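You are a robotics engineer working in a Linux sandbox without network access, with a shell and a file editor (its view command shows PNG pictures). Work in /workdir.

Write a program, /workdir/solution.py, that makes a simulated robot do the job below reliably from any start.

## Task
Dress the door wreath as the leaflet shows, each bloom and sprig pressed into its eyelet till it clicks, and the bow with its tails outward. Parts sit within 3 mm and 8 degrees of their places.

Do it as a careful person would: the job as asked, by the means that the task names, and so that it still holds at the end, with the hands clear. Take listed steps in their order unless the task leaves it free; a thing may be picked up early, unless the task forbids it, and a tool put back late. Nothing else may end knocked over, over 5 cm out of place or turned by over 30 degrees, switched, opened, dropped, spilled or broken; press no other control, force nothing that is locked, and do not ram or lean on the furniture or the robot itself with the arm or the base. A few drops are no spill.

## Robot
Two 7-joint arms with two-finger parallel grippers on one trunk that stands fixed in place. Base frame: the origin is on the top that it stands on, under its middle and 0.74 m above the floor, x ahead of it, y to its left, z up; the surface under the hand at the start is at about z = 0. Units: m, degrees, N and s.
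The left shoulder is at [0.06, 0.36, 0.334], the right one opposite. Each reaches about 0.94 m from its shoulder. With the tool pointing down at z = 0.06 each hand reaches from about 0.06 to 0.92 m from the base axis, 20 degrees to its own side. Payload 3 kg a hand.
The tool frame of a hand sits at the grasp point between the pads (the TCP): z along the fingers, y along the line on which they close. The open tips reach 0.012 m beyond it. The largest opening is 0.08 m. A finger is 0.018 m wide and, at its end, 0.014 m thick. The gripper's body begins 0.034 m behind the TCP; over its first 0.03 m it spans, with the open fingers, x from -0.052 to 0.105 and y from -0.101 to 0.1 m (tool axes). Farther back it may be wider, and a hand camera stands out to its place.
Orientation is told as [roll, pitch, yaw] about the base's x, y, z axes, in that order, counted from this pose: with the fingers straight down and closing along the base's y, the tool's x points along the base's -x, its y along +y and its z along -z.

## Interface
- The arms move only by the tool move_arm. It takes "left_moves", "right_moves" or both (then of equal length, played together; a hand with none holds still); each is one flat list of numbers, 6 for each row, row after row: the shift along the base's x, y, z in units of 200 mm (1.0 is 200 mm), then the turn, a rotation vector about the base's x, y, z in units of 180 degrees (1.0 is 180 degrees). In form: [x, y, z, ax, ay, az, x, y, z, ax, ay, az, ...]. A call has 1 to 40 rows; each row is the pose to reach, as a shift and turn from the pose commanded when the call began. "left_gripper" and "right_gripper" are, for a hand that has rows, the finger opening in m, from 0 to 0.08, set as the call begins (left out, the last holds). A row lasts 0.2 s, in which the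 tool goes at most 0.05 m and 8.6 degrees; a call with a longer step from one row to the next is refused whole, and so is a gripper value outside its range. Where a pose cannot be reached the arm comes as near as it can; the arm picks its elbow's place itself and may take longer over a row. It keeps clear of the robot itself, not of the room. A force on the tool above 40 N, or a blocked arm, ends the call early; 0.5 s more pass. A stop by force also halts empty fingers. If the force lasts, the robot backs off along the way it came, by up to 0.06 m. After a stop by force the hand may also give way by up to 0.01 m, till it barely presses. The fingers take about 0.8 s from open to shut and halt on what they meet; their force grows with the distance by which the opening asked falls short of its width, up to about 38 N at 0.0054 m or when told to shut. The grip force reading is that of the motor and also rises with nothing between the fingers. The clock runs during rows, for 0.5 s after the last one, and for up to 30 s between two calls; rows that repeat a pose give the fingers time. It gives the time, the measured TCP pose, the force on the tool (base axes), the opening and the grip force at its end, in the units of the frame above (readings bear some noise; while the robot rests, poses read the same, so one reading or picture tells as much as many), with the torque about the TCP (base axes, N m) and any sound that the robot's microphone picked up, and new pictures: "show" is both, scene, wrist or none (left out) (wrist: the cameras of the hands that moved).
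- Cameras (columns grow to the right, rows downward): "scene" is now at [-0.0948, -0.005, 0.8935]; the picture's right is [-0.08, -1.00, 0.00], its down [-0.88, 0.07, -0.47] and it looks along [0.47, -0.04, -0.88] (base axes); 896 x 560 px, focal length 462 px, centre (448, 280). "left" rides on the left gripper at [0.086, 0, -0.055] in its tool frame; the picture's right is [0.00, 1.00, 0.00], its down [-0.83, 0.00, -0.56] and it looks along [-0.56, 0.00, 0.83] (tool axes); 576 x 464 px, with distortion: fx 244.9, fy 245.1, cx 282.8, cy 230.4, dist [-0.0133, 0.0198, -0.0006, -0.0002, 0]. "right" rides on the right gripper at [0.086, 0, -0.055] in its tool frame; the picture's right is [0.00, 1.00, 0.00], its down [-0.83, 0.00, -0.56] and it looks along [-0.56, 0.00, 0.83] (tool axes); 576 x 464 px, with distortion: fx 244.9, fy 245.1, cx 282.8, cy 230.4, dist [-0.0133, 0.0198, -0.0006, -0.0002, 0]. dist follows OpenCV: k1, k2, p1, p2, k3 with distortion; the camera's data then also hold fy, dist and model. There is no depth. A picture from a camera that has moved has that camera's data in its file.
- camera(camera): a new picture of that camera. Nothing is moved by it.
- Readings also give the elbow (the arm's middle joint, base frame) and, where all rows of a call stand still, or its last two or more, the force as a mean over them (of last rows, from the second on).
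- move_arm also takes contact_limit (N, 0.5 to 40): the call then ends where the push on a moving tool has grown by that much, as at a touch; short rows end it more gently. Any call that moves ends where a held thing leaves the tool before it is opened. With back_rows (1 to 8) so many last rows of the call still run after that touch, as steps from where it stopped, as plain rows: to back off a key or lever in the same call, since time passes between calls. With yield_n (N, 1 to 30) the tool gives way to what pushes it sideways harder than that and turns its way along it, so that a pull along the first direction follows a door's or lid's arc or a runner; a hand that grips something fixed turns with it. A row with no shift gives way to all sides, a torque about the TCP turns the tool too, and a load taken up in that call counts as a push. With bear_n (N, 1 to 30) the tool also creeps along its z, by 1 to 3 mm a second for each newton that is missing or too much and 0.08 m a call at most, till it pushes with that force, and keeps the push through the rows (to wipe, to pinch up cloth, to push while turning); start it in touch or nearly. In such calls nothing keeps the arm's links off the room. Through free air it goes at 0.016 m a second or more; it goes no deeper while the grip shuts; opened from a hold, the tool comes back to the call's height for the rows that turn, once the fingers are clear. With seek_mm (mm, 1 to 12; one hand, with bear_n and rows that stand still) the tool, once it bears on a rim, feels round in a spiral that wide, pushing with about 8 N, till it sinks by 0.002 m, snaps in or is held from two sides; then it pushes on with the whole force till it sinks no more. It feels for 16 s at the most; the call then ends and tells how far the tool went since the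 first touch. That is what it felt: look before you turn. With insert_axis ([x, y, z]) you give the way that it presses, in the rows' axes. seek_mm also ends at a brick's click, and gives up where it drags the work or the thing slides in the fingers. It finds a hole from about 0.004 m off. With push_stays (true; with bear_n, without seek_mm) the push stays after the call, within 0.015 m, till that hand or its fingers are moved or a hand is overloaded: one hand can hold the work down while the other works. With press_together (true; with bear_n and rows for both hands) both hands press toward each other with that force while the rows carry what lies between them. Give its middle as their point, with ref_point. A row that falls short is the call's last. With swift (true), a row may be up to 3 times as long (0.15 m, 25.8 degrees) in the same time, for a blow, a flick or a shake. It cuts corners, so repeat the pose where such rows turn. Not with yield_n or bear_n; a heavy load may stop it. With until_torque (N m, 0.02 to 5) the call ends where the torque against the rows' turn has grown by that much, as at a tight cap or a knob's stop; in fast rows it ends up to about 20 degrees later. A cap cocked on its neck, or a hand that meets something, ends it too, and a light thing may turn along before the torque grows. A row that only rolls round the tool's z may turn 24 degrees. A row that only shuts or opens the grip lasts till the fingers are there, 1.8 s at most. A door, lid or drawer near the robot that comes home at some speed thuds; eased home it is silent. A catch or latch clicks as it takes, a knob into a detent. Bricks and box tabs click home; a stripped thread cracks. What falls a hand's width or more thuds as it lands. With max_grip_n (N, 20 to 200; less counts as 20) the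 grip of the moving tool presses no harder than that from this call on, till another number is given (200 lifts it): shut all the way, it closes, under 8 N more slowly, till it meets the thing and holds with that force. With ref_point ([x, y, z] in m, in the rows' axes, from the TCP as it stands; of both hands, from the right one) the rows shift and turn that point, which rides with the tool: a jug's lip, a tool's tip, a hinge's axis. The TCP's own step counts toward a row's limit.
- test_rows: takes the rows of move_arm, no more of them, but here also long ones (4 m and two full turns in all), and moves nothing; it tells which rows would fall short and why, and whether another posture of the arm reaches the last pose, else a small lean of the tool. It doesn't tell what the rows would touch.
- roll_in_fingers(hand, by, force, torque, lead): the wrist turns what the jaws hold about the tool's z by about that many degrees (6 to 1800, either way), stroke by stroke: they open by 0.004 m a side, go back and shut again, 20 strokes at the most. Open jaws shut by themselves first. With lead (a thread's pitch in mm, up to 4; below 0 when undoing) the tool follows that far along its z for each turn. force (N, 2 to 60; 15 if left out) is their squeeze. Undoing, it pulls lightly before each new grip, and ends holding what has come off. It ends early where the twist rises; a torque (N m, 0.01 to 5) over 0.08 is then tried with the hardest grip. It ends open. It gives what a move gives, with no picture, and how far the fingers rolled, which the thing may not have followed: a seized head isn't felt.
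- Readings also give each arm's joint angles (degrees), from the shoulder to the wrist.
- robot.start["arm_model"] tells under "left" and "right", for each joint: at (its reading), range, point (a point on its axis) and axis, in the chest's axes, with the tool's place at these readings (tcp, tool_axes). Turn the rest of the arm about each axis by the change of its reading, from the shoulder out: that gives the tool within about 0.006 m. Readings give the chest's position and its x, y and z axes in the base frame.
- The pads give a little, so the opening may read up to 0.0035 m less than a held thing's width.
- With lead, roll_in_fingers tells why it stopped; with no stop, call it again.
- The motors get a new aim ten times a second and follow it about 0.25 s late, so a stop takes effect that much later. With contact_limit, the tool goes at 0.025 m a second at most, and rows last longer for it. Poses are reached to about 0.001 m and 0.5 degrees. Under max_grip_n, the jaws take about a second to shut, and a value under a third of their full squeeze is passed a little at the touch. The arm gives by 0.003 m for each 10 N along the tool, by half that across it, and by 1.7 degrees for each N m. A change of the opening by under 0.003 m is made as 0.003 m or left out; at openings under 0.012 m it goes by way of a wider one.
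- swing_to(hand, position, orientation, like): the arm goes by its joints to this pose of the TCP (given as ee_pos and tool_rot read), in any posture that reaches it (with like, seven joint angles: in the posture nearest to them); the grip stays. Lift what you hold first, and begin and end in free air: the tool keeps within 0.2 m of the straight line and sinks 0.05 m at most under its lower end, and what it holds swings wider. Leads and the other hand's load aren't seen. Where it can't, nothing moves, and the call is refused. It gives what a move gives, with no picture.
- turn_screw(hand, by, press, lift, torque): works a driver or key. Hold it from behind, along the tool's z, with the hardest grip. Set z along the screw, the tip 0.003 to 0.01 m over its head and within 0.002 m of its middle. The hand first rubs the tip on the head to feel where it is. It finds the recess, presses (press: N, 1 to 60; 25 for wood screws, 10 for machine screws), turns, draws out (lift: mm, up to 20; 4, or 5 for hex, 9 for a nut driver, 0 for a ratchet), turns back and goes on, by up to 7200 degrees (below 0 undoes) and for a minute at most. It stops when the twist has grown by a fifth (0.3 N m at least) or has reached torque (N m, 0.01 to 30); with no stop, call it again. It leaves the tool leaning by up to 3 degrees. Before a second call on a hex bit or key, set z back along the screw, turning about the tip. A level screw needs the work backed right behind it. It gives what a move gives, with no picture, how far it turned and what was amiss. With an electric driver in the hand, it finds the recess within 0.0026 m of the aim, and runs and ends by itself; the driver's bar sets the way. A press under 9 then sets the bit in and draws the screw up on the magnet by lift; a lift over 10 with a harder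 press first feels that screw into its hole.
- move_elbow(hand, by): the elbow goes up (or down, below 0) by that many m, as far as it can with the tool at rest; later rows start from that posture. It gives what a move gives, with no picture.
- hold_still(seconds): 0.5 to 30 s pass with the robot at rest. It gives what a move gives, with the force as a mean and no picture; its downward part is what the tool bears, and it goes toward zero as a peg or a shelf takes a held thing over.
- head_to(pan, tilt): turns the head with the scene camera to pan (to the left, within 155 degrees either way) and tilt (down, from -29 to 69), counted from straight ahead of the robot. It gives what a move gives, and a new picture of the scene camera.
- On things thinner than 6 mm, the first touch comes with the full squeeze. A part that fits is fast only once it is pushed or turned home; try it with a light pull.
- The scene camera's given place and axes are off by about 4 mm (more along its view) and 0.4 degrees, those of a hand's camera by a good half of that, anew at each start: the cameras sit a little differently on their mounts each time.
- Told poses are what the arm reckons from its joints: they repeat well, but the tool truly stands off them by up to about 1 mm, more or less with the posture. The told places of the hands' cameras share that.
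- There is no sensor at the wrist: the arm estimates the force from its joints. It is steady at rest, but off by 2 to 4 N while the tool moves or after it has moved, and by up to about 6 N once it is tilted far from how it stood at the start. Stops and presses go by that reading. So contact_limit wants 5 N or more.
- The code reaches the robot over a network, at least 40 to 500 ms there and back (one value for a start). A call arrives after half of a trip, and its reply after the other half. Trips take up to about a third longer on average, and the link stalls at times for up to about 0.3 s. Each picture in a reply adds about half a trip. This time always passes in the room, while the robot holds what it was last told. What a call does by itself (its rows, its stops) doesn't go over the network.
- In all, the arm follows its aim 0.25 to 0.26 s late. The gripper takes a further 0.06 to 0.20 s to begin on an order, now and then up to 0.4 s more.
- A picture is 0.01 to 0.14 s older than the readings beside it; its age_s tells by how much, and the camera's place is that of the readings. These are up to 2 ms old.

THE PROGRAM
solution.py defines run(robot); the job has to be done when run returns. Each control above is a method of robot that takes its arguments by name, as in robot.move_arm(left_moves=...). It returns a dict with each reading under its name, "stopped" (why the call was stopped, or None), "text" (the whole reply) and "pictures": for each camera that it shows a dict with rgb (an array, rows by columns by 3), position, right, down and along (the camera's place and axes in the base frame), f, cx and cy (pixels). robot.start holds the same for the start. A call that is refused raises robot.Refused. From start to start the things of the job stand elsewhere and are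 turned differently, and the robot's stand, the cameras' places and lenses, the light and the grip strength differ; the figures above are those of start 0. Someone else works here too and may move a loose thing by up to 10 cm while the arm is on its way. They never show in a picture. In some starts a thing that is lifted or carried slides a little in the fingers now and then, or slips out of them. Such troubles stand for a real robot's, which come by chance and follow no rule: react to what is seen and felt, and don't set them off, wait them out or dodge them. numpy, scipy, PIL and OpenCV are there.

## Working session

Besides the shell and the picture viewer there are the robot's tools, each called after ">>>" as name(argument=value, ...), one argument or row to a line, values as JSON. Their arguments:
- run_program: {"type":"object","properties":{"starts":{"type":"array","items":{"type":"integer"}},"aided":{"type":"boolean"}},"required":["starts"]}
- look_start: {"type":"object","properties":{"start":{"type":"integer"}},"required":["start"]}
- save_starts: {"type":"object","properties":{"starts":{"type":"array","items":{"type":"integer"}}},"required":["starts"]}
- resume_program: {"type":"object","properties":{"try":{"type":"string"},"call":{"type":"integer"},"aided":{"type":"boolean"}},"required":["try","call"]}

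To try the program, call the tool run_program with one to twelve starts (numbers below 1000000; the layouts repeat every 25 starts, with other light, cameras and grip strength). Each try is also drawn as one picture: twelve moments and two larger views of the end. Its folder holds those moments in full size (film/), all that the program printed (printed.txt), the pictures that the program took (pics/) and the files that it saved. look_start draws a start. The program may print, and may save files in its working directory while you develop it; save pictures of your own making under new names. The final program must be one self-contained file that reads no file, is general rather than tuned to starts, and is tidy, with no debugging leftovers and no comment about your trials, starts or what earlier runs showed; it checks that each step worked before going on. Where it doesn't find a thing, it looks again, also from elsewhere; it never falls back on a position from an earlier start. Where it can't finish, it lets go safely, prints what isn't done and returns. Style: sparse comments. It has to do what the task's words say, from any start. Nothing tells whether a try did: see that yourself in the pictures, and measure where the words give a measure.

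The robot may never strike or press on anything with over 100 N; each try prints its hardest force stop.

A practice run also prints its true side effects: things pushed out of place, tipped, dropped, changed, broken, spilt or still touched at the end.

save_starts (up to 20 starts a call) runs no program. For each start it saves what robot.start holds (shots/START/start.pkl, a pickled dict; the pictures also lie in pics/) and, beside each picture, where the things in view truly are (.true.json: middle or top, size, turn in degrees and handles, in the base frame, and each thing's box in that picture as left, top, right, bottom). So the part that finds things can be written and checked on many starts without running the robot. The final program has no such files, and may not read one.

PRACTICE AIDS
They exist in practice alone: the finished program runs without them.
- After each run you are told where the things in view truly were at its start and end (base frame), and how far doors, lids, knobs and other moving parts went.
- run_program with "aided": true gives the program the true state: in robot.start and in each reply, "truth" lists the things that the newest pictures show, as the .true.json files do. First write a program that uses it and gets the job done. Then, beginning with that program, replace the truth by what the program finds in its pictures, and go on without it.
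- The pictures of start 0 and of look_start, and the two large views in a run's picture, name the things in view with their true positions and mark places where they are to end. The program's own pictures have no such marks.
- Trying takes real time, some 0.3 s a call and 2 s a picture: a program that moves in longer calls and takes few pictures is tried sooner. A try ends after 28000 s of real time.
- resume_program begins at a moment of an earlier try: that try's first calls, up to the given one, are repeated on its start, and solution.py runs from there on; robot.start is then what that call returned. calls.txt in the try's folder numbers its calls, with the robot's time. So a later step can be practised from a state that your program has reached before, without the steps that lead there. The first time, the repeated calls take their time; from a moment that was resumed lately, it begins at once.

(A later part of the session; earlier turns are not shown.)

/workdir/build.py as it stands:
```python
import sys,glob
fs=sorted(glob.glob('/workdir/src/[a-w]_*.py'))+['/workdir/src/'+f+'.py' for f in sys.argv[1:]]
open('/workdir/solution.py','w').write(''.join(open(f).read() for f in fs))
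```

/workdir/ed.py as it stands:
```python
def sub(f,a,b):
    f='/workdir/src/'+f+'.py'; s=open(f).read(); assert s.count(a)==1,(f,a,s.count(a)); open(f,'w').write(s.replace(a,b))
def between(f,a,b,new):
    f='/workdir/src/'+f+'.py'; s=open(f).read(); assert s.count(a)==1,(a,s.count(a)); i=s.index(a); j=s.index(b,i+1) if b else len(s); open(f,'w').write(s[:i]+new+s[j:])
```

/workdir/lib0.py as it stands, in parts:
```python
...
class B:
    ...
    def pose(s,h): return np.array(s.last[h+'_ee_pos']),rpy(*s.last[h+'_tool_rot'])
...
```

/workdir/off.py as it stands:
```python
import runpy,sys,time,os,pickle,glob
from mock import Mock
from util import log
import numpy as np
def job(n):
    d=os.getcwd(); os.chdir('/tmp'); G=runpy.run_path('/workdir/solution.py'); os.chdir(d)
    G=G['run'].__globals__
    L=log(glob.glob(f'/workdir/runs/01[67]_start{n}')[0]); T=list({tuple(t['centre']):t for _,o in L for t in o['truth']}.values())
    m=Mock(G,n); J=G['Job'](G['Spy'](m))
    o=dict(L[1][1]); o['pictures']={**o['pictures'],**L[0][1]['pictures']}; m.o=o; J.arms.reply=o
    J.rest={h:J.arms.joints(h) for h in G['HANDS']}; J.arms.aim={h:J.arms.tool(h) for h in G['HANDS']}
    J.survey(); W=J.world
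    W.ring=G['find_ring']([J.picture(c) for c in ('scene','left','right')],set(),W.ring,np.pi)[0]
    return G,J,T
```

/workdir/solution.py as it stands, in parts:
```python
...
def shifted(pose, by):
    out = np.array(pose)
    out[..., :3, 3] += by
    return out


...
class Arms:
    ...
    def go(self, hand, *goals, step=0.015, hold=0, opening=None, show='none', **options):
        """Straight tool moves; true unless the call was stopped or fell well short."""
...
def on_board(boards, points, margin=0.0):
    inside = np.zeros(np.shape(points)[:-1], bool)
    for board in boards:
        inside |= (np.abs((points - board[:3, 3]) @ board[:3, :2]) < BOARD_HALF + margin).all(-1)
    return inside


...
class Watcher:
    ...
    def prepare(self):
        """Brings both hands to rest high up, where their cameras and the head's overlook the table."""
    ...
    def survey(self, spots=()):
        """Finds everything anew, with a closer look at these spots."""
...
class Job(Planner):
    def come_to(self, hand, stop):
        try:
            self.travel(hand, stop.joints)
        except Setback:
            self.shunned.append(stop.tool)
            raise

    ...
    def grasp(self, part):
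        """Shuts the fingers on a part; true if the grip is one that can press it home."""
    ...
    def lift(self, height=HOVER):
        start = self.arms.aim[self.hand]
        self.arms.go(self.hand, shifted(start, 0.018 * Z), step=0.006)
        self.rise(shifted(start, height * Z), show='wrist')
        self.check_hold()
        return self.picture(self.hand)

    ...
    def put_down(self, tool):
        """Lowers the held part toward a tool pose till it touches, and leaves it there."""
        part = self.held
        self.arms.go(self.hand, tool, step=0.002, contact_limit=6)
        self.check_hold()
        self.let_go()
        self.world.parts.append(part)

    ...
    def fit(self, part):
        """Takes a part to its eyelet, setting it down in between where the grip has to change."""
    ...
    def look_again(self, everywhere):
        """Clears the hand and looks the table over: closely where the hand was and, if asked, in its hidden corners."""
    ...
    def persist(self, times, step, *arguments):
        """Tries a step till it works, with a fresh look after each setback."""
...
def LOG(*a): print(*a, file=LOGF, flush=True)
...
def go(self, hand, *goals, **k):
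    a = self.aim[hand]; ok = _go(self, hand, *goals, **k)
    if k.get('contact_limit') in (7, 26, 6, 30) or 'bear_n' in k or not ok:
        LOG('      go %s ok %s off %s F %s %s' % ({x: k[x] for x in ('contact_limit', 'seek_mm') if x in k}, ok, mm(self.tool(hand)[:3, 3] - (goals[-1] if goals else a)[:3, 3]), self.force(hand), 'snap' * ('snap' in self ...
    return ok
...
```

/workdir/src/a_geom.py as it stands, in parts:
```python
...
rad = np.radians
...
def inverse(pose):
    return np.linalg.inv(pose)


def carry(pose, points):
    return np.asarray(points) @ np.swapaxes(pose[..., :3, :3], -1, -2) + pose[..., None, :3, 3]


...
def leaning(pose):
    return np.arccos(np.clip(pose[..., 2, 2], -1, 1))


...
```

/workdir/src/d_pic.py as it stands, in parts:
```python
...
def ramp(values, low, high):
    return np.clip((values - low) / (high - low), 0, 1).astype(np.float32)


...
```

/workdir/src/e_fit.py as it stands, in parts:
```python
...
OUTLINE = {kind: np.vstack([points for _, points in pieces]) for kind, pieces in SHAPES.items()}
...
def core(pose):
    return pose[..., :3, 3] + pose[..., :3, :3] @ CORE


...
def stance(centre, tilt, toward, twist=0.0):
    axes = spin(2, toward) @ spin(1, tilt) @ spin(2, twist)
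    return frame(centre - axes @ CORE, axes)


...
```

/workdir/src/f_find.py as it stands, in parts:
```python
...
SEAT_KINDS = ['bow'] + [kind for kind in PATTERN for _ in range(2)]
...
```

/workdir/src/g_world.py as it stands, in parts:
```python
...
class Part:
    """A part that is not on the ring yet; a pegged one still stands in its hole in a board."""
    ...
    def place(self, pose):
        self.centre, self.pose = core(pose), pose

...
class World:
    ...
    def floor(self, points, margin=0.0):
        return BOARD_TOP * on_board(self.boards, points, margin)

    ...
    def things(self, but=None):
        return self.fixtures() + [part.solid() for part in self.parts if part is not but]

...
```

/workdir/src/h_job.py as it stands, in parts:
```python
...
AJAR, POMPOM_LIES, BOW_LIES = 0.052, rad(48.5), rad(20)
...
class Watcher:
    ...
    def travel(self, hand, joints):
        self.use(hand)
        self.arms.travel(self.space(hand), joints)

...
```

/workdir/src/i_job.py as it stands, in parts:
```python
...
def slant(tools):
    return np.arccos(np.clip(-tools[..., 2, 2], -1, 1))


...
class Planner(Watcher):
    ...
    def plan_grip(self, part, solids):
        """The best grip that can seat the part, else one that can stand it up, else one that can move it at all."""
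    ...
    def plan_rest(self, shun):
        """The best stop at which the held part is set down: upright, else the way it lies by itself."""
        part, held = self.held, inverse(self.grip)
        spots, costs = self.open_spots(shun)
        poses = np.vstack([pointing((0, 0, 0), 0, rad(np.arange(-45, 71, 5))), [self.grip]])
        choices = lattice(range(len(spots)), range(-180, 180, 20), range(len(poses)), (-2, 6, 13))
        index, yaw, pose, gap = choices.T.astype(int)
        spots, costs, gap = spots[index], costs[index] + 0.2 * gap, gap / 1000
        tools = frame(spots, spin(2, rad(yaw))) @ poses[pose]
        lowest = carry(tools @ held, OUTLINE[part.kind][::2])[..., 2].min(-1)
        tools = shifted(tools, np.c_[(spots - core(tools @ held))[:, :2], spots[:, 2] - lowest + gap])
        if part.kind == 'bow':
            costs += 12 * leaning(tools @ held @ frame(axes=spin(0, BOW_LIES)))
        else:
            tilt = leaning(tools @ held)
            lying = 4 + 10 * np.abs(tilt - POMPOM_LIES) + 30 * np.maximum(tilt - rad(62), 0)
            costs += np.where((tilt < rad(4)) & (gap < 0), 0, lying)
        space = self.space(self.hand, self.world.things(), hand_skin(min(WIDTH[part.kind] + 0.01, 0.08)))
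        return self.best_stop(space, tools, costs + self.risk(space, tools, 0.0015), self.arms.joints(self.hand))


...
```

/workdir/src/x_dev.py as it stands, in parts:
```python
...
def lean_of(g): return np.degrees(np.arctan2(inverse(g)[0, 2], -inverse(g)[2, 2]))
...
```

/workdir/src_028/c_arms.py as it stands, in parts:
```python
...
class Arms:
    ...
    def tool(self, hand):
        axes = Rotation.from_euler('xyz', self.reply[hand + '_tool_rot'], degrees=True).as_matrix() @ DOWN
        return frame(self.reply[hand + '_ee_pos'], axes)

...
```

```bash
cd /workdir; cat > e7.py <<'E'
from ed import *
sub('i_job','rad(np.arange(-45, 71, 5))','rad(np.arange(-45, 96, 5))')
sub('i_job','(-2, 6, 13))','(-2, 6, 13, 19, 25, 33))')
E
python e7.py; python build.py x_dev; cat > t9.py <<'E'
from off import *
for n in (0,21,15):
  G,J,T=job(n); globals().update({k:v for k,v in G.items() if k[0]!='_' and k not in('run',)}); W=J.world; m=J.robot.r
  W.parts=[p for p in W.parts if p.kind in('pink rose',)]; W.filled={s for s in range(17) if SEAT_KINDS[s] in ('bow','red rose')}
  mid=W.ring[1,3]
  for kind,tilt,c in (('pompom',180,(.2,.1)),('pompom',180,(.53,mid+.33)),('pompom',180,(.35,mid)),('sprig',150,(.2,0)),('pink rose',180,(.53,mid-.33))):
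    part=Part(kind,np.r_[c,.025]); part.pose=stance(part.centre,rad(tilt),1.); part.pose[2,3]-=carry(part.pose,OUTLINE[kind])[:,2].min()-W.floor(part.centre); part.place(part.pose)
    t0=time.time(); pg=J.plan_grip(part,W.things(part))
    if not pg: print(n,kind,'none'); continue
    J.travel(pg.hand,pg.stop.joints); J.held,J.grip=part,pg.grip; m.o[pg.hand+'_grip_width']=.035; J.arms.reply=m.o; t1=time.time()
    st=J.plan_rest(None); P=st.tool@inverse(J.grip); t2=time.time()
    try: J.travel(pg.hand,st.joints); ok='ok'
    except Setback as x: ok=x
    print(n,kind,pg.hand,'ROUGH'*(not pg.true),'lean %.0f'%lean_of(pg.grip),'-> tilt %.0f slant %.0f gap %.0f floor %.0f cost %.1f'%(np.degrees(leaning(P)),np.degrees(slant(st.tool)),1e3*(carry(P,OUTLINE[kind])[:,2].min()-W.floor(core(P))),1e3*W.floor(core(P)),st.cost),np.round(core(P)[:2],2),np.degrees(st.joints).astype(int),'%.1fs'%(t2-t1),ok)
    J.held=None
E
python t9.py
```

```text
0 pompom left  lean 150 -> tilt 65 slant 85 gap 33 floor 18 cost 19.7 [0.44 0.34] [-13  39   0 108  29 114  15] 2.0s ok
0 pompom left  lean 160 -> tilt 75 slant 85 gap 33 floor 18 cost 24.7 [0.44 0.34] [-30  34  11 120  38 102  21] 1.8s ok
0 pompom left  lean -130 -> tilt 85 slant 45 gap 6 floor 18 cost 28.0 [0.44 0.34] [ -11   19    9  127    9   76 -168] 1.9s ok
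0 sprig none
0 pink rose right  lean 150 -> tilt 75 slant 75 gap 33 floor 18 cost 24.5 [ 0.44 -0.3 ] [ -5  32  -3 115  31 103  15] 2.0s ok
21 pompom right  lean 140 -> tilt 65 slant 75 gap 33 floor 0 cost 17.4 [0.28 0.25] [44 51  9 86 60 86 42] 1.6s ok
21 pompom right  lean 150 -> tilt 65 slant 85 gap 33 floor 18 cost 18.3 [0.4  0.09] [ 83  55 -15  82 -45 108 -39] 1.7s ok
21 pompom right  lean -130 -> tilt 85 slant 45 gap 6 floor 18 cost 27.9 [0.38 0.03] [  32   35   13  101   10   85 -159] 1.7s ok
21 sprig right  lean 145 -> tilt 60 slant 85 gap 33 floor 18 cost 15.8 [0.38 0.09] [ 80  53  -8  82 -47 111 -36] 1.6s ok
21 pink rose right  lean 150 -> tilt 75 slant 75 gap 33 floor 18 cost 25.6 [ 0.36 -0.47] [-40  26   3 125  22  99  12] 1.9s ok
15 pompom right  lean 150 -> tilt 65 slant 85 gap 33 floor 0 cost 19.8 [ 0.3  -0.34] [ -2  31   4 128   1 105   3] 2.2s ok
15 pompom left  lean 160 -> tilt 75 slant 85 gap 33 floor 18 cost 25.3 [0.42 0.44] [-42  31   4 124  42 101  18] 2.0s ok
15 pompom left  lean -130 -> tilt 85 slant 45 gap 13 floor 18 cost 28.9 [ 0.42 -0.12] [-16  50  61 124   5  22 -93] 2.1s ok
15 sprig left  lean 130 -> tilt 60 slant 70 gap 25 floor 0 cost 14.7 [ 0.18 -0.06] [ 15  21  33 144  77  60  20] 2.5s ok
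15 pink rose right  lean 155 -> tilt 75 slant 80 gap 33 floor 0 cost 24.4 [ 0.38 -0.34] [ 10  36  -9 114   4 109  -3] 2.0s ok
```

```bash
cd /workdir; cat > e8.py <<'E'
from ed import *
sub('i_job','''            tilt = leaning(tools @ held)
            lying = 4 + 10 * np.abs(tilt - POMPOM_LIES) + 30 * np.maximum(tilt - rad(62), 0)
''','''            # Tilted past its balance, a part rolls onto its head.
            tilt, balance = leaning(tools @ held), rad(92 if 'rose' in part.kind else 70)
            lying = 4 + 6 * np.abs(tilt - POMPOM_LIES) + 12 * ramp(tilt, balance - rad(12), balance + rad(4))
''')
E
python e8.py; python build.py x_dev; python t9.py
```

```text
0 pompom left  lean 150 -> tilt 65 slant 85 gap 33 floor 18 cost 22.2 [0.44 0.34] [-13  39   0 108  29 114  15] 2.2s ok
0 pompom left  lean 160 -> tilt 110 slant 50 gap -2 floor 0 cost 23.9 [0.52 0.5 ] [-30  35   3 107  23  82  21] 1.8s ok
0 pompom left  lean -130 -> tilt 90 slant 40 gap -2 floor 18 cost 23.8 [0.44 0.34] [ -10   17    8  131    9   70 -168] 2.1s ok
0 sprig none
0 pink rose right  lean 150 -> tilt 80 slant 70 gap 25 floor 0 cost 15.1 [ 0.42 -0.44] [  9  34 -10 115 -16  97 -14] 2.3s ok
21 pompom right  lean 140 -> tilt 65 slant 75 gap 33 floor 0 cost 19.9 [0.28 0.25] [44 51  9 86 60 86 42] 1.9s ok
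21 pompom right  lean 150 -> tilt 65 slant 85 gap 33 floor 18 cost 20.8 [0.4  0.09] [ 83  55 -15  82 -45 108 -39] 1.9s ok
21 pompom right  lean -130 -> tilt 90 slant 40 gap -2 floor 18 cost 23.7 [0.38 0.03] [  20   30   21  112   16   69 -147] 2.1s ok
21 sprig right  lean 145 -> tilt 60 slant 85 gap 33 floor 18 cost 16.5 [0.38 0.09] [ 80  53  -8  82 -47 111 -36] 1.9s ok
21 pink rose right  lean 150 -> tilt 80 slant 70 gap 25 floor 18 cost 16.3 [ 0.36 -0.47] [-39  24   3 128  21  94  12] 2.0s ok
15 pompom right  lean 150 -> tilt 65 slant 85 gap 33 floor 0 cost 22.3 [ 0.3  -0.34] [ -2  31   4 128   1 105   3] 2.3s ok
15 pompom left  lean 160 -> tilt 100 slant 60 gap -2 floor 18 cost 24.1 [0.42 0.36] [  9  11  14 151 -68  68 -18] 1.9s ok
15 pompom left  lean -130 -> tilt 115 slant 15 gap -2 floor 0 cost 24.5 [0.36 0.12] [-50  21  71 161 -32  10 -49] 2.2s ok
15 sprig left  lean 130 -> tilt 50 slant 80 gap 33 floor 18 cost 14.8 [0.42 0.36] [-38  30  15 123  32  97  21] 3.0s ok
15 pink rose right  lean 155 -> tilt 80 slant 75 gap 25 floor 0 cost 15.1 [ 0.38 -0.34] [ 11  33  -9 117   5 104  -3] 2.4s ok
```

>>> run_program(
  starts=[66],
  aided=true,
)

```text
start 66: the program ran to its end; ended at 846 s after 452 calls; force stops 0; side effects: none; picture: runs/031_start66/film.png
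truly, at the start (base frame, m): wreath ring middle [0.366, -0.075, 0.01], turned -89.0 degrees; leaf sprig middle [0.331, 0.264, 0.025], turned -87.0 degrees; wreath rose middle [0.265, -0.274, 0.027], turned -93.0 degrees; pompom flower middle [0.329, -0.422, 0.025], turned -93.0 degrees; wreath rose middle [0.266, 0.117, 0.027], turned -87.0 degrees; leaf sprig middle [0.523, 0.278, 0.013], turned -60.0 degrees; wreath rose middle [0.333, -0.35, 0.027], turned -93.0 degrees; pompom flower middle [0.078, 0.163, 0.019], turned -62.0 degrees; wreath rose middle [0.403, 0.267, 0.027], turned -87.0 degrees; leaf sprig middle [0.337, -0.278, 0.025], turned -93.0 degrees; wreath rose middle [0.156, 0.228, 0.021], turned -113.0 degrees; pompom flower middle [0.338, 0.12, 0.025], turned -87.0 degrees; wreath rose middle [0.257, -0.418, 0.027], turned -93.0 degrees; leaf sprig middle [0.405, -0.354, 0.025], turned -93.0 degrees; wreath rose middle [0.334, 0.192, 0.027], turned -87.0 degrees; wreath rose middle [0.409, -0.282, 0.027], turned -93.0 degrees
truly, at the end (base frame, m): wreath ring middle [0.365, -0.076, 0.01], turned -87.0 degrees; leaf sprig middle [0.392, 0.04, 0.027], turned 23.0 degrees; wreath rose middle [0.288, -0.169, 0.029], turned -124.0 degrees; pompom flower middle [0.458, -0.01, 0.027], turned 156.0 degrees; wreath rose middle [0.351, 0.037, 0.029], turned -104.0 degrees; leaf sprig middle [0.404, -0.188, 0.027], turned 168.0 degrees; wreath rose middle [0.363, -0.19, 0.029], turned -67.0 degrees; pompom flower middle [0.309, 0.036, 0.027], turned -150.0 degrees; wreath rose middle [0.469, -0.09, 0.029], turned -91.0 degrees; leaf sprig middle [0.248, -0.019, 0.027], turned -21.0 degrees; wreath rose middle [0.467, -0.051, 0.029], turned 168.0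 degrees; pompom flower middle [0.322, -0.194, 0.027], turned -118.0 degrees; wreath rose middle [0.434, -0.159, 0.029], turned 138.0 degrees; leaf sprig middle [0.254, -0.145, 0.027], turned -66.0 degrees; wreath rose middle [0.424, 0.014, 0.029], turned -172.0 degrees; pompom flower middle [0.465, -0.131, 0.027], turned 161.0 degrees
```

```bash
cd /workdir; cat > src/x_flip.py <<'E'

_leaning = leaning
def dress(self):
    global leaning
    world = self.world
    self.prepare(); self.survey()
    for part in world.parts:
        part.pegged = part.kind != 'bow' and bool(on_board(world.boards, part.centre, -0.02))
    self.persist(5, self.calibrate)
    for kind in ('pompom', 'pompom', 'sprig', 'sprig'):
        parts = [p for p in world.parts if p.kind == kind and p.pegged]
        if not parts: continue
        try:
            self.grasp(parts[0]); self.lift()
            leaning = lambda p: POMPOM_LIES + 3 * np.abs(_leaning(p) - rad(100))
            stop = self.plan_rest(None); leaning = _leaning
            self.come_to(self.hand, stop); self.arms.go(self.hand, shifted(stop.tool, 0.016 * Z)); self.put_down(stop.tool)
            LOG('UPSET', kind)
            self.fit(parts[0])
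        except Setback as x:
            leaning = _leaning; LOG('EXP', x); self.look_again(False)
Job.dress = dress
E
python build.py x_dev x_flip; tail -5 solution.py
```

```text
            LOG('UPSET', kind)
            self.fit(parts[0])
        except Setback as x:
            leaning = _leaning; LOG('EXP', x); self.look_again(False)
Job.dress = dress
```

>>> run_program(
  starts=[66,71,65,50],
  aided=true,
)

```text
start 66: the program ran to its end; ended at 625 s after 283 calls; force stops 0; side effects: none; picture: runs/032_start66/film.png
truly, at the start (base frame, m): wreath ring middle [0.366, -0.075, 0.01], turned -89.0 degrees; leaf sprig middle [0.331, 0.264, 0.025], turned -87.0 degrees; wreath rose middle [0.265, -0.274, 0.027], turned -93.0 degrees; pompom flower middle [0.329, -0.422, 0.025], turned -93.0 degrees; wreath rose middle [0.266, 0.117, 0.027], turned -87.0 degrees; leaf sprig middle [0.523, 0.278, 0.013], turned -60.0 degrees; wreath rose middle [0.333, -0.35, 0.027], turned -93.0 degrees; pompom flower middle [0.078, 0.163, 0.019], turned -62.0 degrees; wreath rose middle [0.403, 0.267, 0.027], turned -87.0 degrees; leaf sprig middle [0.337, -0.278, 0.025], turned -93.0 degrees; wreath rose middle [0.156, 0.228, 0.021], turned -113.0 degrees; pompom flower middle [0.338, 0.12, 0.025], turned -87.0 degrees; wreath rose middle [0.257, -0.418, 0.027], turned -93.0 degrees; leaf sprig middle [0.405, -0.354, 0.025], turned -93.0 degrees; wreath rose middle [0.334, 0.192, 0.027], turned -87.0 degrees; wreath rose middle [0.409, -0.282, 0.027], turned -93.0 degrees
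truly, at the end (base frame, m): wreath ring middle [0.367, -0.067, 0.01], turned -88.0 degrees; leaf sprig middle [0.331, 0.264, 0.025], turned -87.0 degrees; wreath rose middle [0.265, -0.274, 0.027], turned -93.0 degrees; pompom flower middle [0.462, -0.003, 0.027], turned 122.0 degrees; wreath rose middle [0.266, 0.117, 0.027], turned -87.0 degrees; leaf sprig middle [0.523, 0.278, 0.013], turned -60.0 degrees; wreath rose middle [0.333, -0.35, 0.027], turned -93.0 degrees; pompom flower middle [0.078, 0.163, 0.019], turned -62.0 degrees; wreath rose middle [0.403, 0.267, 0.027], turned -87.0 degrees; leaf sprig middle [0.251, -0.009, 0.027], turned -162.0 degrees; wreath rose middle [0.156, 0.228, 0.021], turned -113.0 degrees; pompom flower middle [0.14, -0.132, 0.019], turned 34.0 degrees; wreath rose middle [0.257, -0.418, 0.027], turned -93.0 degrees; leaf sprig middle [0.405, -0.18, 0.027], turned 125.0 degrees; wreath rose middle [0.334, 0.192, 0.027], turned -87.0 degrees; pompom flower middle [0.179, -0.423, 0.019], turned 85.0 degrees
Not done: 1 x bow
Not done: 2 x sprig
Not done: 4 x red rose
Not done: 3 x pompom
Not done: 4 x pink rose

start 71: the program ran to its end; ended at 503 s after 271 calls; force stops 0; side effects: none; picture: runs/032_start71/film.png
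truly, at the start (base frame, m): wreath ring middle [0.308, -0.226, 0.01], turned -89.0 degrees; leaf sprig middle [0.281, 0.155, 0.025], turned -158.0 degrees; pompom flower middle [0.279, -0.581, 0.025], turned -92.0 degrees; wreath rose middle [0.207, -0.022, 0.027], turned -90.0 degrees; leaf sprig middle [0.476, 0.144, 0.013], turned -59.0 degrees; wreath rose middle [0.282, -0.509, 0.027], turned -92.0 degrees; pompom flower middle [0.109, 0.018, 0.019], turned -122.0 degrees; wreath rose middle [0.351, 0.122, 0.027], turned -90.0 degrees; leaf sprig middle [0.285, -0.437, 0.025], turned -92.0 degrees; wreath rose middle [0.207, 0.122, 0.027], turned -90.0 degrees; pompom flower middle [0.279, -0.022, 0.025], turned -90.0 degrees; leaf sprig middle [0.354, -0.512, 0.025], turned -92.0 degrees; wreath rose middle [0.279, 0.05, 0.027], turned -90.0 degrees; wreath rose middle [0.357, -0.44, 0.027], turned -92.0 degrees; wreath bow middle [0.413, 0.05, 0.021], turned -90.0 degrees; door wreath leaflet middle [0.577, -0.29, 0.133], turned -89.0 degrees
truly, at the end (base frame, m): wreath ring middle [0.308, -0.227, 0.01], turned -89.0 degrees; leaf sprig middle [0.281, 0.155, 0.025], turned -158.0 degrees; wreath rose middle [0.213, -0.434, 0.027], turned -92.0 degrees; pompom flower middle [0.405, -0.285, 0.027], turned -31.0 degrees; wreath rose middle [0.207, -0.022, 0.027], turned -90.0 degrees; leaf sprig middle [0.476, 0.144, 0.013], turned -59.0 degrees; wreath rose middle [0.282, -0.509, 0.027], turned -92.0 degrees; pompom flower middle [0.109, 0.018, 0.019], turned -122.0 degrees; wreath rose middle [0.351, 0.122, 0.027], turned -90.0 degrees; leaf sprig middle [0.343, -0.34, 0.027], turned -131.0 degrees; wreath rose middle [0.207, 0.122, 0.027], turned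 -90.0 degrees; pompom flower middle [0.255, -0.113, 0.027], turned 101.0 degrees; wreath rose middle [0.208, -0.578, 0.027], turned -92.0 degrees; leaf sprig middle [0.338, -0.112, 0.027], turned -64.0 degrees; wreath rose middle [0.279, 0.05, 0.027], turned -90.0 degrees; pompom flower middle [0.121, -0.479, 0.019], turned -65.0 degrees
Not done: 1 x bow
Not done: 2 x sprig
Not done: 4 x red rose
Not done: 2 x pompom
Not done: 4 x pink rose

start 65: the program ran to its end; ended at 751 s after 322 calls; force stops 1, the hardest at 42 N; side effects: none; picture: runs/032_start65/film.png
truly, at the start (base frame, m): wreath ring middle [0.342, 0.112, 0.01], turned 90.0 degrees; leaf sprig middle [0.329, 0.472, 0.025], turned -90.0 degrees; wreath rose middle [0.266, -0.082, 0.027], turned -92.0 degrees; pompom flower middle [0.333, -0.229, 0.025], turned -92.0 degrees; wreath rose middle [0.257, 0.328, 0.027], turned -90.0 degrees; leaf sprig middle [0.401, 0.4, 0.025], turned -90.0 degrees; wreath rose middle [0.336, -0.157, 0.027], turned -92.0 degrees; wreath rose middle [0.401, 0.472, 0.027], turned -90.0 degrees; leaf sprig middle [0.338, -0.085, 0.025], turned -92.0 degrees; pompom flower middle [0.329, 0.328, 0.025], turned -90.0 degrees; wreath rose middle [0.168, -0.191, 0.021], turned -106.0 degrees; leaf sprig middle [0.408, -0.16, 0.025], turned -92.0 degrees; wreath rose middle [0.329, 0.4, 0.027], turned -90.0 degrees; pompom flower middle [0.189, -0.106, 0.019], turned -178.0 degrees; wreath rose middle [0.41, -0.088, 0.027], turned -92.0 degrees; wreath bow middle [0.527, 0.479, 0.013], turned 62.0 degrees
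truly, at the end (base frame, m): wreath ring middle [0.341, 0.115, 0.01], turned 90.0 degrees; leaf sprig middle [0.329, 0.472, 0.025], turned -90.0 degrees; wreath rose middle [0.266, -0.083, 0.027], turned -92.0 degrees; pompom flower middle [0.39, 0.231, 0.027], turned 76.0 degrees; wreath rose middle [0.257, 0.328, 0.027], turned -90.0 degrees; leaf sprig middle [0.401, 0.4, 0.025], turned -90.0 degrees; wreath rose middle [0.336, -0.157, 0.027], turned -92.0 degrees; pompom flower middle [0.177, 0.425, 0.019], turned 60.0 degrees; wreath rose middle [0.401, 0.472, 0.027], turned -90.0 degrees; leaf sprig middle [0.455, 0.179, 0.027], turned 169.0 degrees; wreath rose middle [0.257, 0.472, 0.027], turned -90.0 degrees; pompom flower middle [0.406, -0.32, 0.02], turned 110.0 degrees; wreath rose middle [0.168, -0.191, 0.021], turned -106.0 degrees; leaf sprig middle [0.456, 0.053, 0.027], turned -61.0 degrees; wreath rose middle [0.329, 0.4, 0.027], turned -90.0 degrees; pompom flower middle [0.189, -0.106, 0.019], turned -178.0 degrees
Not done: 1 x bow
Not done: 2 x sprig
Not done: 4 x red rose
Not done: 3 x pompom
Not done: 4 x pink rose

start 50: the program ran to its end; ended at 548 s after 278 calls; force stops 0; side effects: none; picture: runs/032_start50/film.png
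truly, at the start (base frame, m): wreath ring middle [0.337, 0.011, 0.01], turned -91.0 degrees; leaf sprig middle [0.342, 0.468, 0.018], turned -111.0 degrees; wreath rose middle [0.259, -0.181, 0.027], turned -90.0 degrees; pompom flower middle [0.33, -0.325, 0.025], turned -90.0 degrees; wreath rose middle [0.259, 0.227, 0.027], turned -90.0 degrees; leaf sprig middle [0.403, 0.299, 0.025], turned -90.0 degrees; wreath rose middle [0.33, -0.253, 0.027], turned -90.0 degrees; pompom flower middle [0.259, 0.299, 0.025], turned -90.0 degrees; wreath rose middle [0.403, 0.371, 0.027], turned -90.0 degrees; leaf sprig middle [0.264, -0.423, 0.018], turned -143.0 degrees; wreath rose middle [0.161, 0.269, 0.021], turned 74.0 degrees; pompom flower middle [0.331, 0.227, 0.025], turned -90.0 degrees; wreath rose middle [0.186, -0.301, 0.021], turned 152.0 degrees; leaf sprig middle [0.402, -0.254, 0.025], turned -90.0 degrees; wreath rose middle [0.331, 0.299, 0.027], turned -90.0 degrees; pompom flower middle [0.176, -0.225, 0.019], turned 13.0 degrees
truly, at the end (base frame, m): wreath ring middle [0.337, 0.011, 0.01], turned -90.0 degrees; leaf sprig middle [0.342, 0.468, 0.018], turned -111.0 degrees; wreath rose middle [0.259, -0.181, 0.027], turned -90.0 degrees; pompom flower middle [0.288, -0.104, 0.027], turned 56.0 degrees; wreath rose middle [0.259, 0.227, 0.027], turned -90.0 degrees; leaf sprig middle [0.371, -0.103, 0.027], turned 5.0 degrees; wreath rose middle [0.33, -0.253, 0.027], turned -90.0 degrees; pompom flower middle [0.259, 0.299, 0.025], turned -90.0 degrees; wreath rose middle [0.403, 0.371, 0.027], turned -90.0 degrees; leaf sprig middle [0.264, -0.423, 0.018], turned -143.0 degrees; wreath rose middle [0.161, 0.269, 0.021], turned 74.0 degrees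; pompom flower middle [0.434, 0.071, 0.027], turned 64.0 degrees; wreath rose middle [0.186, -0.301, 0.021], turned 152.0 degrees; leaf sprig middle [0.371, 0.125, 0.027], turned 150.0 degrees; wreath rose middle [0.331, 0.299, 0.027], turned -90.0 degrees; pompom flower middle [0.176, -0.225, 0.019], turned 13.0 degrees
Not done: 1 x bow
Not done: 2 x sprig
Not done: 4 x red rose
Not done: 2 x pompom
Not done: 4 x pink rose
```

```bash
cd /workdir; for s in 66 71 65 50; do echo == $s; grep -E "UPSET|EXP|set_down|plan_grip|press|Setback|Error|thud" runs/032_start$s/dev.txt | sed -E 's/ \([0-9.]+s\)//; s/#[0-9]+ t[0-9]+ //; s/ q \[.*//; s/\[ +/[/g; s/ +/ /g; s/plan_grip//; s/ cost.*//; s/=+//' | tr '\n' ';' | sed 's/UPSET/\nUPSET/g'; echo; done
```

```text
== 66
 right lean -5 slant 5;
UPSET pompom; right lean 50 slant 32;press seat 14 pompom ; right lean -0 slant 0;
UPSET pompom; left lean 150 slant 28;measure: Setback the pompom is not where it was seen;EXP the pompom is not where it was seen; left lean -5 slant 5;
UPSET sprig; left lean -100 slant 49;set_down at [320.1 382.1 49.4] tilt 55; right lean -20 slant 34;press seat 9 sprig ; left lean 0 slant 0;
UPSET sprig; left lean 120 slant 29;set_down at [320. 382. 35.7] tilt 54; right lean -25 slant 31;press seat 2 sprig ;
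== 71
 right lean 0 slant 0;
UPSET pompom; right lean 150 slant 28;set_down at [459.7 258. 51.8] tilt 65; left lean -25 slant 24;press seat 6 pompom ; right lean -0 slant 0;
UPSET pompom; right lean 150 slant 27;set_down at [300.2 -702.1 51.4] tilt 64; right lean -15 slant 34;press seat 13 pompom ; right lean -0 slant 0;
UPSET sprig; right lean -10 slant 41;press seat 10 sprig ; right lean -0 slant 0;
UPSET sprig; right lean -20 slant 32;press seat 9 sprig ;
== 65
 left lean 0 slant 0;
UPSET pompom; right lean 155 slant 20;set_down at [360.5 116.2 20.1] tilt 105; right lean -130 slant 51;set_down at [360.3 115.7 17.4] tilt 115; right lean -130 slant 50;set_down at [539.8 -344.5 18.2] tilt 105; right lean 150 slant 27;set_down at [360.1 -343.8 51.7] tilt 65; left lean 50 slant 10;press seat 5 pompom ; right lean 0 slant 0;
UPSET pompom; right lean 145 slant 31;measure: Setback the pompom is not where it was seen;EXP the pompom is not where it was seen; left lean 0 slant 0;
UPSET sprig; left lean -10 slant 43;press seat 2 sprig ; left lean -0 slant 0;
UPSET sprig; right lean 120 slant 33;set_down at [359.6 120.2 42.2] tilt 55; right lean -10 slant 44;press seat 1 sprig ;
== 50
 right lean -0 slant 0;
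UPSET pompom; right lean 150 slant 28;set_down at [379.9 -434.2 51.6] tilt 65; right lean -25 slant 24;press seat 14 pompom ; left lean 0 slant 0;
UPSET pompom; left lean -10 slant 39;press seat 5 pompom ; left lean -0 slant 0;
UPSET sprig; left lean 120 slant 30;set_down at [440.3 505.4 35.2] tilt 55; left lean -30 slant 26;press seat 9 sprig ; left lean -0 slant 0;
UPSET sprig; left lean 120 slant 29;set_down at [459.9 506. 35.2] tilt 55; left lean -15 slant 38;press seat 10 sprig ;
```

```bash
cd /workdir && ls && wc -l src/* && cat S && ./S 32
```

```text
K
L
S
body.py
build.py
cal0.npy
cal1.py
dev.py
e1.py
e2.py
e3.py
e4.py
e5.py
e6.py
e7.py
e8.py
ed.py
fits.pkl
kin.py
lib0.py
loose.py
m.py
mock.py
mv.py
off.py
pics
probe_res.pkl
runs
shape.py
shots
solution.py
src
src_021
src_025
src_026
src_028
start0
surv.pkl
t.py
t1.py
t2.py
t21.py
t3.py
t4.py
t5.py
t6.py
t7.py
t8.py
t9.py
util.py
v
   150 src/a_geom.py
   183 src/b_space.py
    89 src/c_arms.py
   118 src/d_pic.py
   159 src/e_fit.py
   200 src/f_find.py
   104 src/g_world.py
   254 src/h_job.py
   483 src/i_job.py
    94 src/x_dev.py
    47 src/x_exp.py
    22 src/x_flip.py
    34 src/x_log.py
    23 src/x_probe.py
    13 src/x_shape.py
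    23 src/x_sw.py
  1996 total
#!/bin/bash
for d in $(ls -d /workdir/runs/$(printf %03d $1)_start* | sort -V); do echo "== ${d##*/} $(grep -c ===== $d/dev.txt) seated; seeks $(grep -c "go {'seek" $d/dev.txt); downs $(grep -c 'set_down (' $d/dev.txt); refused $(grep -c REFUSED $d/dev.txt); $(grep END $d/dev.txt)"; grep "Setback\|Error\|left the tool\|thud" $d/dev.txt | cut -c1-130 | head -${2:-8}; done
== 032_start50 4 seated; seeks 0; downs 3; refused 0; END t 547.7 calls 278
== 032_start65 3 seated; seeks 1; downs 5; refused 0; END t 750.5 calls 322
#187 t454 measure: Setback the pompom is not where it was seen
== 032_start66 3 seated; seeks 1; downs 2; refused 0; END t 624.4 calls 283
#113 t264 measure: Setback the pompom is not where it was seen
== 032_start71 4 seated; seeks 0; downs 2; refused 3; END t 502.6 calls 271
```

```bash
cd /workdir && cat src/h_job.py
```

```text
# ---------------------------------------------------------------- looking

AJAR, POMPOM_LIES, BOW_LIES = 0.052, rad(48.5), rad(20)


def pointing(position, yaw=0.0, pitch=0.0):
    """A tool that points down, turned about the vertical and leant so that its camera rises."""
    return frame(position, spin(2, yaw) @ spin(1, pitch) @ DOWN)


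def steady(known, pose, within):
    """The known pose that this one is another sighting of, else this one."""
    return next((old for old in known if apart(old, pose)[0] < within), pose)


class Watcher:
    """Moves the hands about above the table and keeps the picture of the world up to date."""

    def __init__(self, robot):
        self.robot, self.arms, self.world = robot, Arms(robot), World()
        pictures = robot.start['pictures']
        self.mount = {hand: inverse(self.arms.tool(hand)) @ camera_pose(pictures[hand]) for hand in HANDS}
        self.wood, self.rest, self.overview, self.calibrated = {}, {}, [], False
        self.hand = self.held = self.grip = None

    def space(self, hand, solids=None, skin=None):
        """Room for a hand among these solids; by default, for travelling above everything on the table."""
        if skin is None:
            skin = hand_skin(self.arms.width(hand))
            if self.held:
                points = carry(inverse(self.grip), OUTLINE[self.held.kind][::3])
                skin = np.vstack([skin, np.c_[points, np.full(len(points), 0.002)]])
        other = OTHER[hand]
        joints = self.rest[other] if other == self.hand else self.arms.joints(other)
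        return Space(hand, self.world.room() + (solids or [Solid(frame((0, 0, -1)), (2, 2, 1.055))]), joints, skin)

    def use(self, hand):
        """Makes this the working hand; the other one rests out of the way."""
        if self.hand not in (None, hand):
            self.arms.travel(self.space(self.hand), self.rest[self.hand])
        self.hand = hand

    def travel(self, hand, joints):
        self.use(hand)
        self.arms.travel(self.space(hand), joints)

    def picture(self, camera, reply=None, whole=False):
        """The newest picture of a camera, without the robot and, unless whole, without the leaflet."""
        arms = self.arms
        data = (reply or arms.reply)['pictures'][camera]
        covers = robot_covers(arms, camera)
        pose = camera_pose(data)
        if camera in HANDS:
            pose = arms.tool(camera) @ self.mount[camera]
            covers += finger_covers(arms.tool(camera), arms.width(camera))
        picture = Picture(data, pose, covers + ([] if whole else [self.world.card()]), self.wood.get(camera))
        self.wood[camera] = picture.wood
        return picture

    def view(self, hands, target, before=(), reach=0.17, whole=False):
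        """A list with a picture of the target from a side other than those before; empty if no hand gets there."""
        options, used = [], [(target - old.pose[:3, 3]) / norm(target - old.pose[:3, 3]) for old in before]
        tall = self.world.room()[1:] + MAST + ROBOT
        for hand in hands:
            space, near = self.space(hand), self.arms.joints(hand)
            for yaw in rad(np.arange(-180, 180, 30)):
                for pitch, length in ((0, 1), (-15, 1.15), (20, 1.15), (0, 1.4), (40, 1.3), (20, 1.8)):
                    axes = pointing((0, 0, 0), yaw, rad(pitch))
                    eye = axes @ self.mount[hand]
                    sightline = eye[:3, :3] @ [0, -0.07, 1]
                    tool = shifted(axes, target - eye[:3, 3] - reach * length * sightline)
                    new = min([norm(sightline - old) for old in used], default=1)
                    if new < 0.4 or space.hand_gap(tool) < 0.015:
                        continue
                    joints, costs = space.ranked(tool, near)
                    if len(joints):
                        line = target - np.linspace(0.04, reach * length, 12)[:, None] * sightline
                        hidden = clearance(tall, line, np.zeros(12), 0.03) < 0.02
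                        cost = costs[0] + 0.6 * (hand != self.hand) + length - 2 * min(new, 0.85) + 4 * hidden
                        options.append((cost, hand, joints[0]))
                        break
        if not options:
            return []
        _, hand, joints = min(options, key=lambda option: option[0])
        self.travel(hand, joints)
        self.arms.go(hand, show='wrist')
        return [self.picture(hand, whole=whole)]

    def prepare(self):
        """Brings both hands to rest high up, where their cameras and the head's overlook the table."""
        arms, world = self.arms, self.world
        world.table = find_table([self.picture('scene', self.robot.head_to(pan=0, tilt=65), True)])
        for hand in HANDS:
            arms.go(hand, pointing((0.38, np.clip(arms.aim[hand][1, 3], -0.36, 0.5), 0.34)), step=0.04, opening=AJAR)
            space = self.space(hand)
            self.rest[hand] = space.ranked(pointing((0.27, SHOULDER[hand][1], 0.5), 0, rad(15)))[0][0]
            arms.travel(space, self.rest[hand])

    def survey(self, spots=()):
        """Finds everything anew, with a closer look at these spots."""
        self.use(None)
        world, pictures = self.world, [self.picture('scene', self.robot.head_to(pan=0, tilt=65), True)]
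        self.arms.reply = self.robot.move_arm(left_moves=[0.0] * 6, right_moves=[0.0] * 6, show='wrist')
        self.overview = [(hand, self.picture(hand, whole=True)) for hand in HANDS]
        pictures += [picture for _, picture in self.overview]
        (_, right), (far, left) = world.table = find_table(pictures)
        places = np.arange(far - 0.34, far - 0.08, 0.007), np.arange(right, left, 0.007)
        world.leaflet = steady([world.leaflet] * self.calibrated, find_leaflet(pictures[:1], *places, 0.045), 0.03)
        for picture in pictures:
            picture.cover([world.card()])
        for spot in spots:
            pictures += self.view(HANDS, np.r_[spot[:2], 0.02], reach=0.26)
        world.boards = [steady(world.boards, board, 0.02) for board in find_boards(pictures, world.table)]
        middle = find_band(pictures)
        if self.calibrated:
            close = self.view(HANDS, middle + RING_TOP * Z, reach=0.21)
            if close and self.check_ring(close[0]) < 3:
                ring = find_ring(close, world.filled, frame(middle, world.ring[:3, :3]), rad(36))[0]
                if np.greater(apart(ring, world.ring), (0.005, rad(2.5))).any():
                    world.ring = ring
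                    self.check_ring(close[0])
            pictures += close
        else:
            world.ring = frame(middle)
        world.take_stock(pictures)

    def calibrate(self):
        """Finds the ring's exact pose and how each camera sits on its hand, from eyelets seen from three sides."""
        world, views = self.world, []
        for hand in HANDS:
            pictures = []
            for _ in range(3):
                pictures += self.view([hand], world.ring[:3, 3] + RING_TOP * Z, pictures, 0.21, True)
            views += [(hand, picture) for picture in pictures]
        if len(views) < 4:
            raise Setback('the hands do not get a look at the ring')
        rings = find_ring([picture for _, picture in views], world.filled, world.ring, np.pi)
        seen = [find_eyelets(picture, ring, world.free()) for (_, picture), ring in zip(views, rings)]
        if sum(len(eyelets) >= 6 for eyelets in seen) < 4 or len(set().union(*seen)) < 15:
            raise Setback('the ring does not show clearly')

        def residuals(x):
            seats, out = carry(rings[0] @ placed(x[12:]), SEATS), [x[:12] / np.tile([0.006] * 3 + [0.012] * 3, 2)]
            for (hand, picture), eyelets in zip(views, seen):
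                camera = nudge(picture.pose, x[:12].reshape(2, 6)[HANDS.index(hand)])
                pixels = picture.pixels(carry(picture.pose @ inverse(camera), seats))
                out += [pixels[seat] - pixel for seat, pixel in eyelets.items()]
            return np.concatenate(out)

        fit = least_squares(residuals, np.zeros(15), loss='soft_l1', f_scale=0.7, x_scale=1e-3)
        if np.median(np.abs(fit.fun[12:])) > 0.6:
            raise Setback('the views of the ring do not agree')
        changes = dict(zip(HANDS, fit.x[:12].reshape(2, 6)))
        self.mount = {hand: nudge(self.mount[hand], changes[hand]) for hand in HANDS}
        world.ring, self.calibrated = rings[0] @ placed(fit.x[12:]), True
        for hand, picture in views + self.overview:
            picture.pose = nudge(picture.pose, changes[hand])
        self.refine([picture for _, picture in views])

    def refine(self, close):
        """Places the leaflet and the boards more exactly, from pictures of the hands' calibrated cameras."""
        world = self.world
        world.leaflet = find_leaflet(close, *(world.leaflet[:2, 3, None] + np.arange(-0.027, 0.028, 0.003)), 0.015)
        for picture in close:
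            picture.cover([world.card()])
        boards = find_boards(close + [picture for _, picture in self.overview], world.table)
        for i, old in enumerate(world.boards):
            world.boards[i] = steady(boards, old, 0.04)
            for part in world.parts:
                if on_board([old], part.centre):
                    part.centre = part.centre + (world.boards[i] - old)[:3, 3]

    def check_ring(self, picture, seat=0):
        """Corrects the ring's pose by its open eyelets, above all those near a seat; tells how many bear it out."""
        world = self.world
        eyelets = find_eyelets(picture, world.ring, world.free())

        def residuals(x):
            seats = carry(world.ring @ placed(x), SEATS)
            return np.concatenate([x / [0.005, 0.005, 0.01]] + [
                (picture.pixels(seats[other]) - pixel) / (0.4 + 8 * norm(SEATS[other] - SEATS[seat]))
                for other, pixel in eyelets.items()])

        fit = least_squares(residuals, np.zeros(3), loss='cauchy', f_scale=2, x_scale=1e-3)
        agreed = [other for other, miss in zip(eyelets, norm(fit.fun[3:].reshape(-1, 2), axis=1)) if miss < 2.5]
        if len(agreed) <= 0.6 * len(eyelets):
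            return 0
        world.ring = world.ring @ placed(fit.x)
        return len(agreed)

    def seated_show(self, picture):
        """True unless the picture shows that the parts on the ring are not where they should be."""
        matches = [self.sights([picture], part)[0].match(part.pose) for part in self.world.seated()]
        fits = [fit for fit, share in matches if share > 0.7]
        return not fits or np.median(fits) > 0.5

    def sights(self, pictures, part, pitch=0.0007):
        world = self.world
        covers = [other.hull() for other in world.parts + world.seated()
                  if norm(other.centre - part.centre) > 0.01 and confusable(part.kind, other.kind)]
        floor = RING_TOP if world.over_ring(part.centre, -0.008) else world.floor(part.centre, -0.02)
        radius = 0.062 if part.kind == 'bow' else 0.044
        return [Sight(picture, part.kind, part.centre, radius, covers, pitch, floor) for picture in pictures]

    def spot(self, picture, part):
        """Moves a part's centre to where this picture shows it."""
        world = self.world
        others = [other.solid() for other in world.parts + world.seated() if other is not part]
        finds = [find for find in find_parts([picture], world.table, world.boards)
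                 if find.kind == part.kind.replace('bow', 'red rose') and
                 norm(find.centre - part.centre) < (0.035 if part.pegged else 0.07) and
                 all(distance(solid, find.centre) > 0 for solid in others)]
        if not finds:
            raise Missing('the %s is not where it was seen' % part.kind)
        best = max(finds, key=lambda find: find.strength - 6 * norm(find.centre - part.centre))
        span = 0.05 if part.kind == 'bow' else 0.001
        part.centre = np.mean([find.centre for find in finds if norm(find.centre - best.centre) < span], 0)

    def measure(self, pictures, part):
        """Sets a resting part's pose from close pictures; on a flat top it stands upright or lies on stem and head."""
        world, sights = self.world, self.sights(pictures, part)
        pose = part.pose if part.pegged else locate(sights, part.kind, part.centre)
        tip, tilt = pose[:3, 3], leaning(pose)
        raised = on_board(world.boards, tip, -0.01)
        if tilt < rad(15) and (raised or part.kind != 'bow') and not world.over_ring(tip, 0):
            heights = [BOARD_FLOOR] if part.pegged else [BOARD_FLOOR, BOARD_TOP] if raised else [0]
            height = min(heights, key=lambda z: abs(z - tip[2]))
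            pose = settle(sights, pose, lambda trial: np.r_[200 * trial[:2, 2], 8000 * (trial[2, 3] - height)])[0]
        elif (part.kind == 'pompom' and abs(tilt - POMPOM_LIES) < rad(16) and not world.over_ring(core(pose), 0.012) and
              (raised or not on_board(world.boards, tip, 0.003)) and raised == on_board(world.boards, core(pose))):
            pose = settle(sights, pose, lambda trial: [1000 * (leaning(trial) - POMPOM_LIES)])[0]
        fits, shares = np.transpose([sight.match(pose) for sight in sights])
        if fits @ shares < 0.55 * max(shares.sum(), 0.4) or (shares[-1] > 0.5 and fits[-1] < 0.4):
            raise Missing('the %s is not where it was seen' % part.kind)
        part.place(pose)

    def feel(self, picture):
        """Updates how the held part sits in the fingers and tells how well that matches the picture."""
        tool, part, before = self.arms.tool(self.hand), self.held, inverse(self.grip)
        part.place(tool @ before)
        sights, into = self.sights([picture], part, 0.00045), inverse(tool)

        # One camera cannot tell a shift along the tool's x from one along its z.
        def belief(trial):
            now = into @ trial
            turn = rotvec(now[:3, :3] @ before[:3, :3].T)
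            return np.r_[(core(now) - core(before)) * [30000, 0, 3000], 8000 * core(now)[1], turn * [60, 300, 60]]

        part.place(settle(sights, part.pose, belief)[0])
        self.grip = inverse(part.pose) @ tool
        picture.cover([part.hull()])
        return sights[0].match(part.pose)[0]
```

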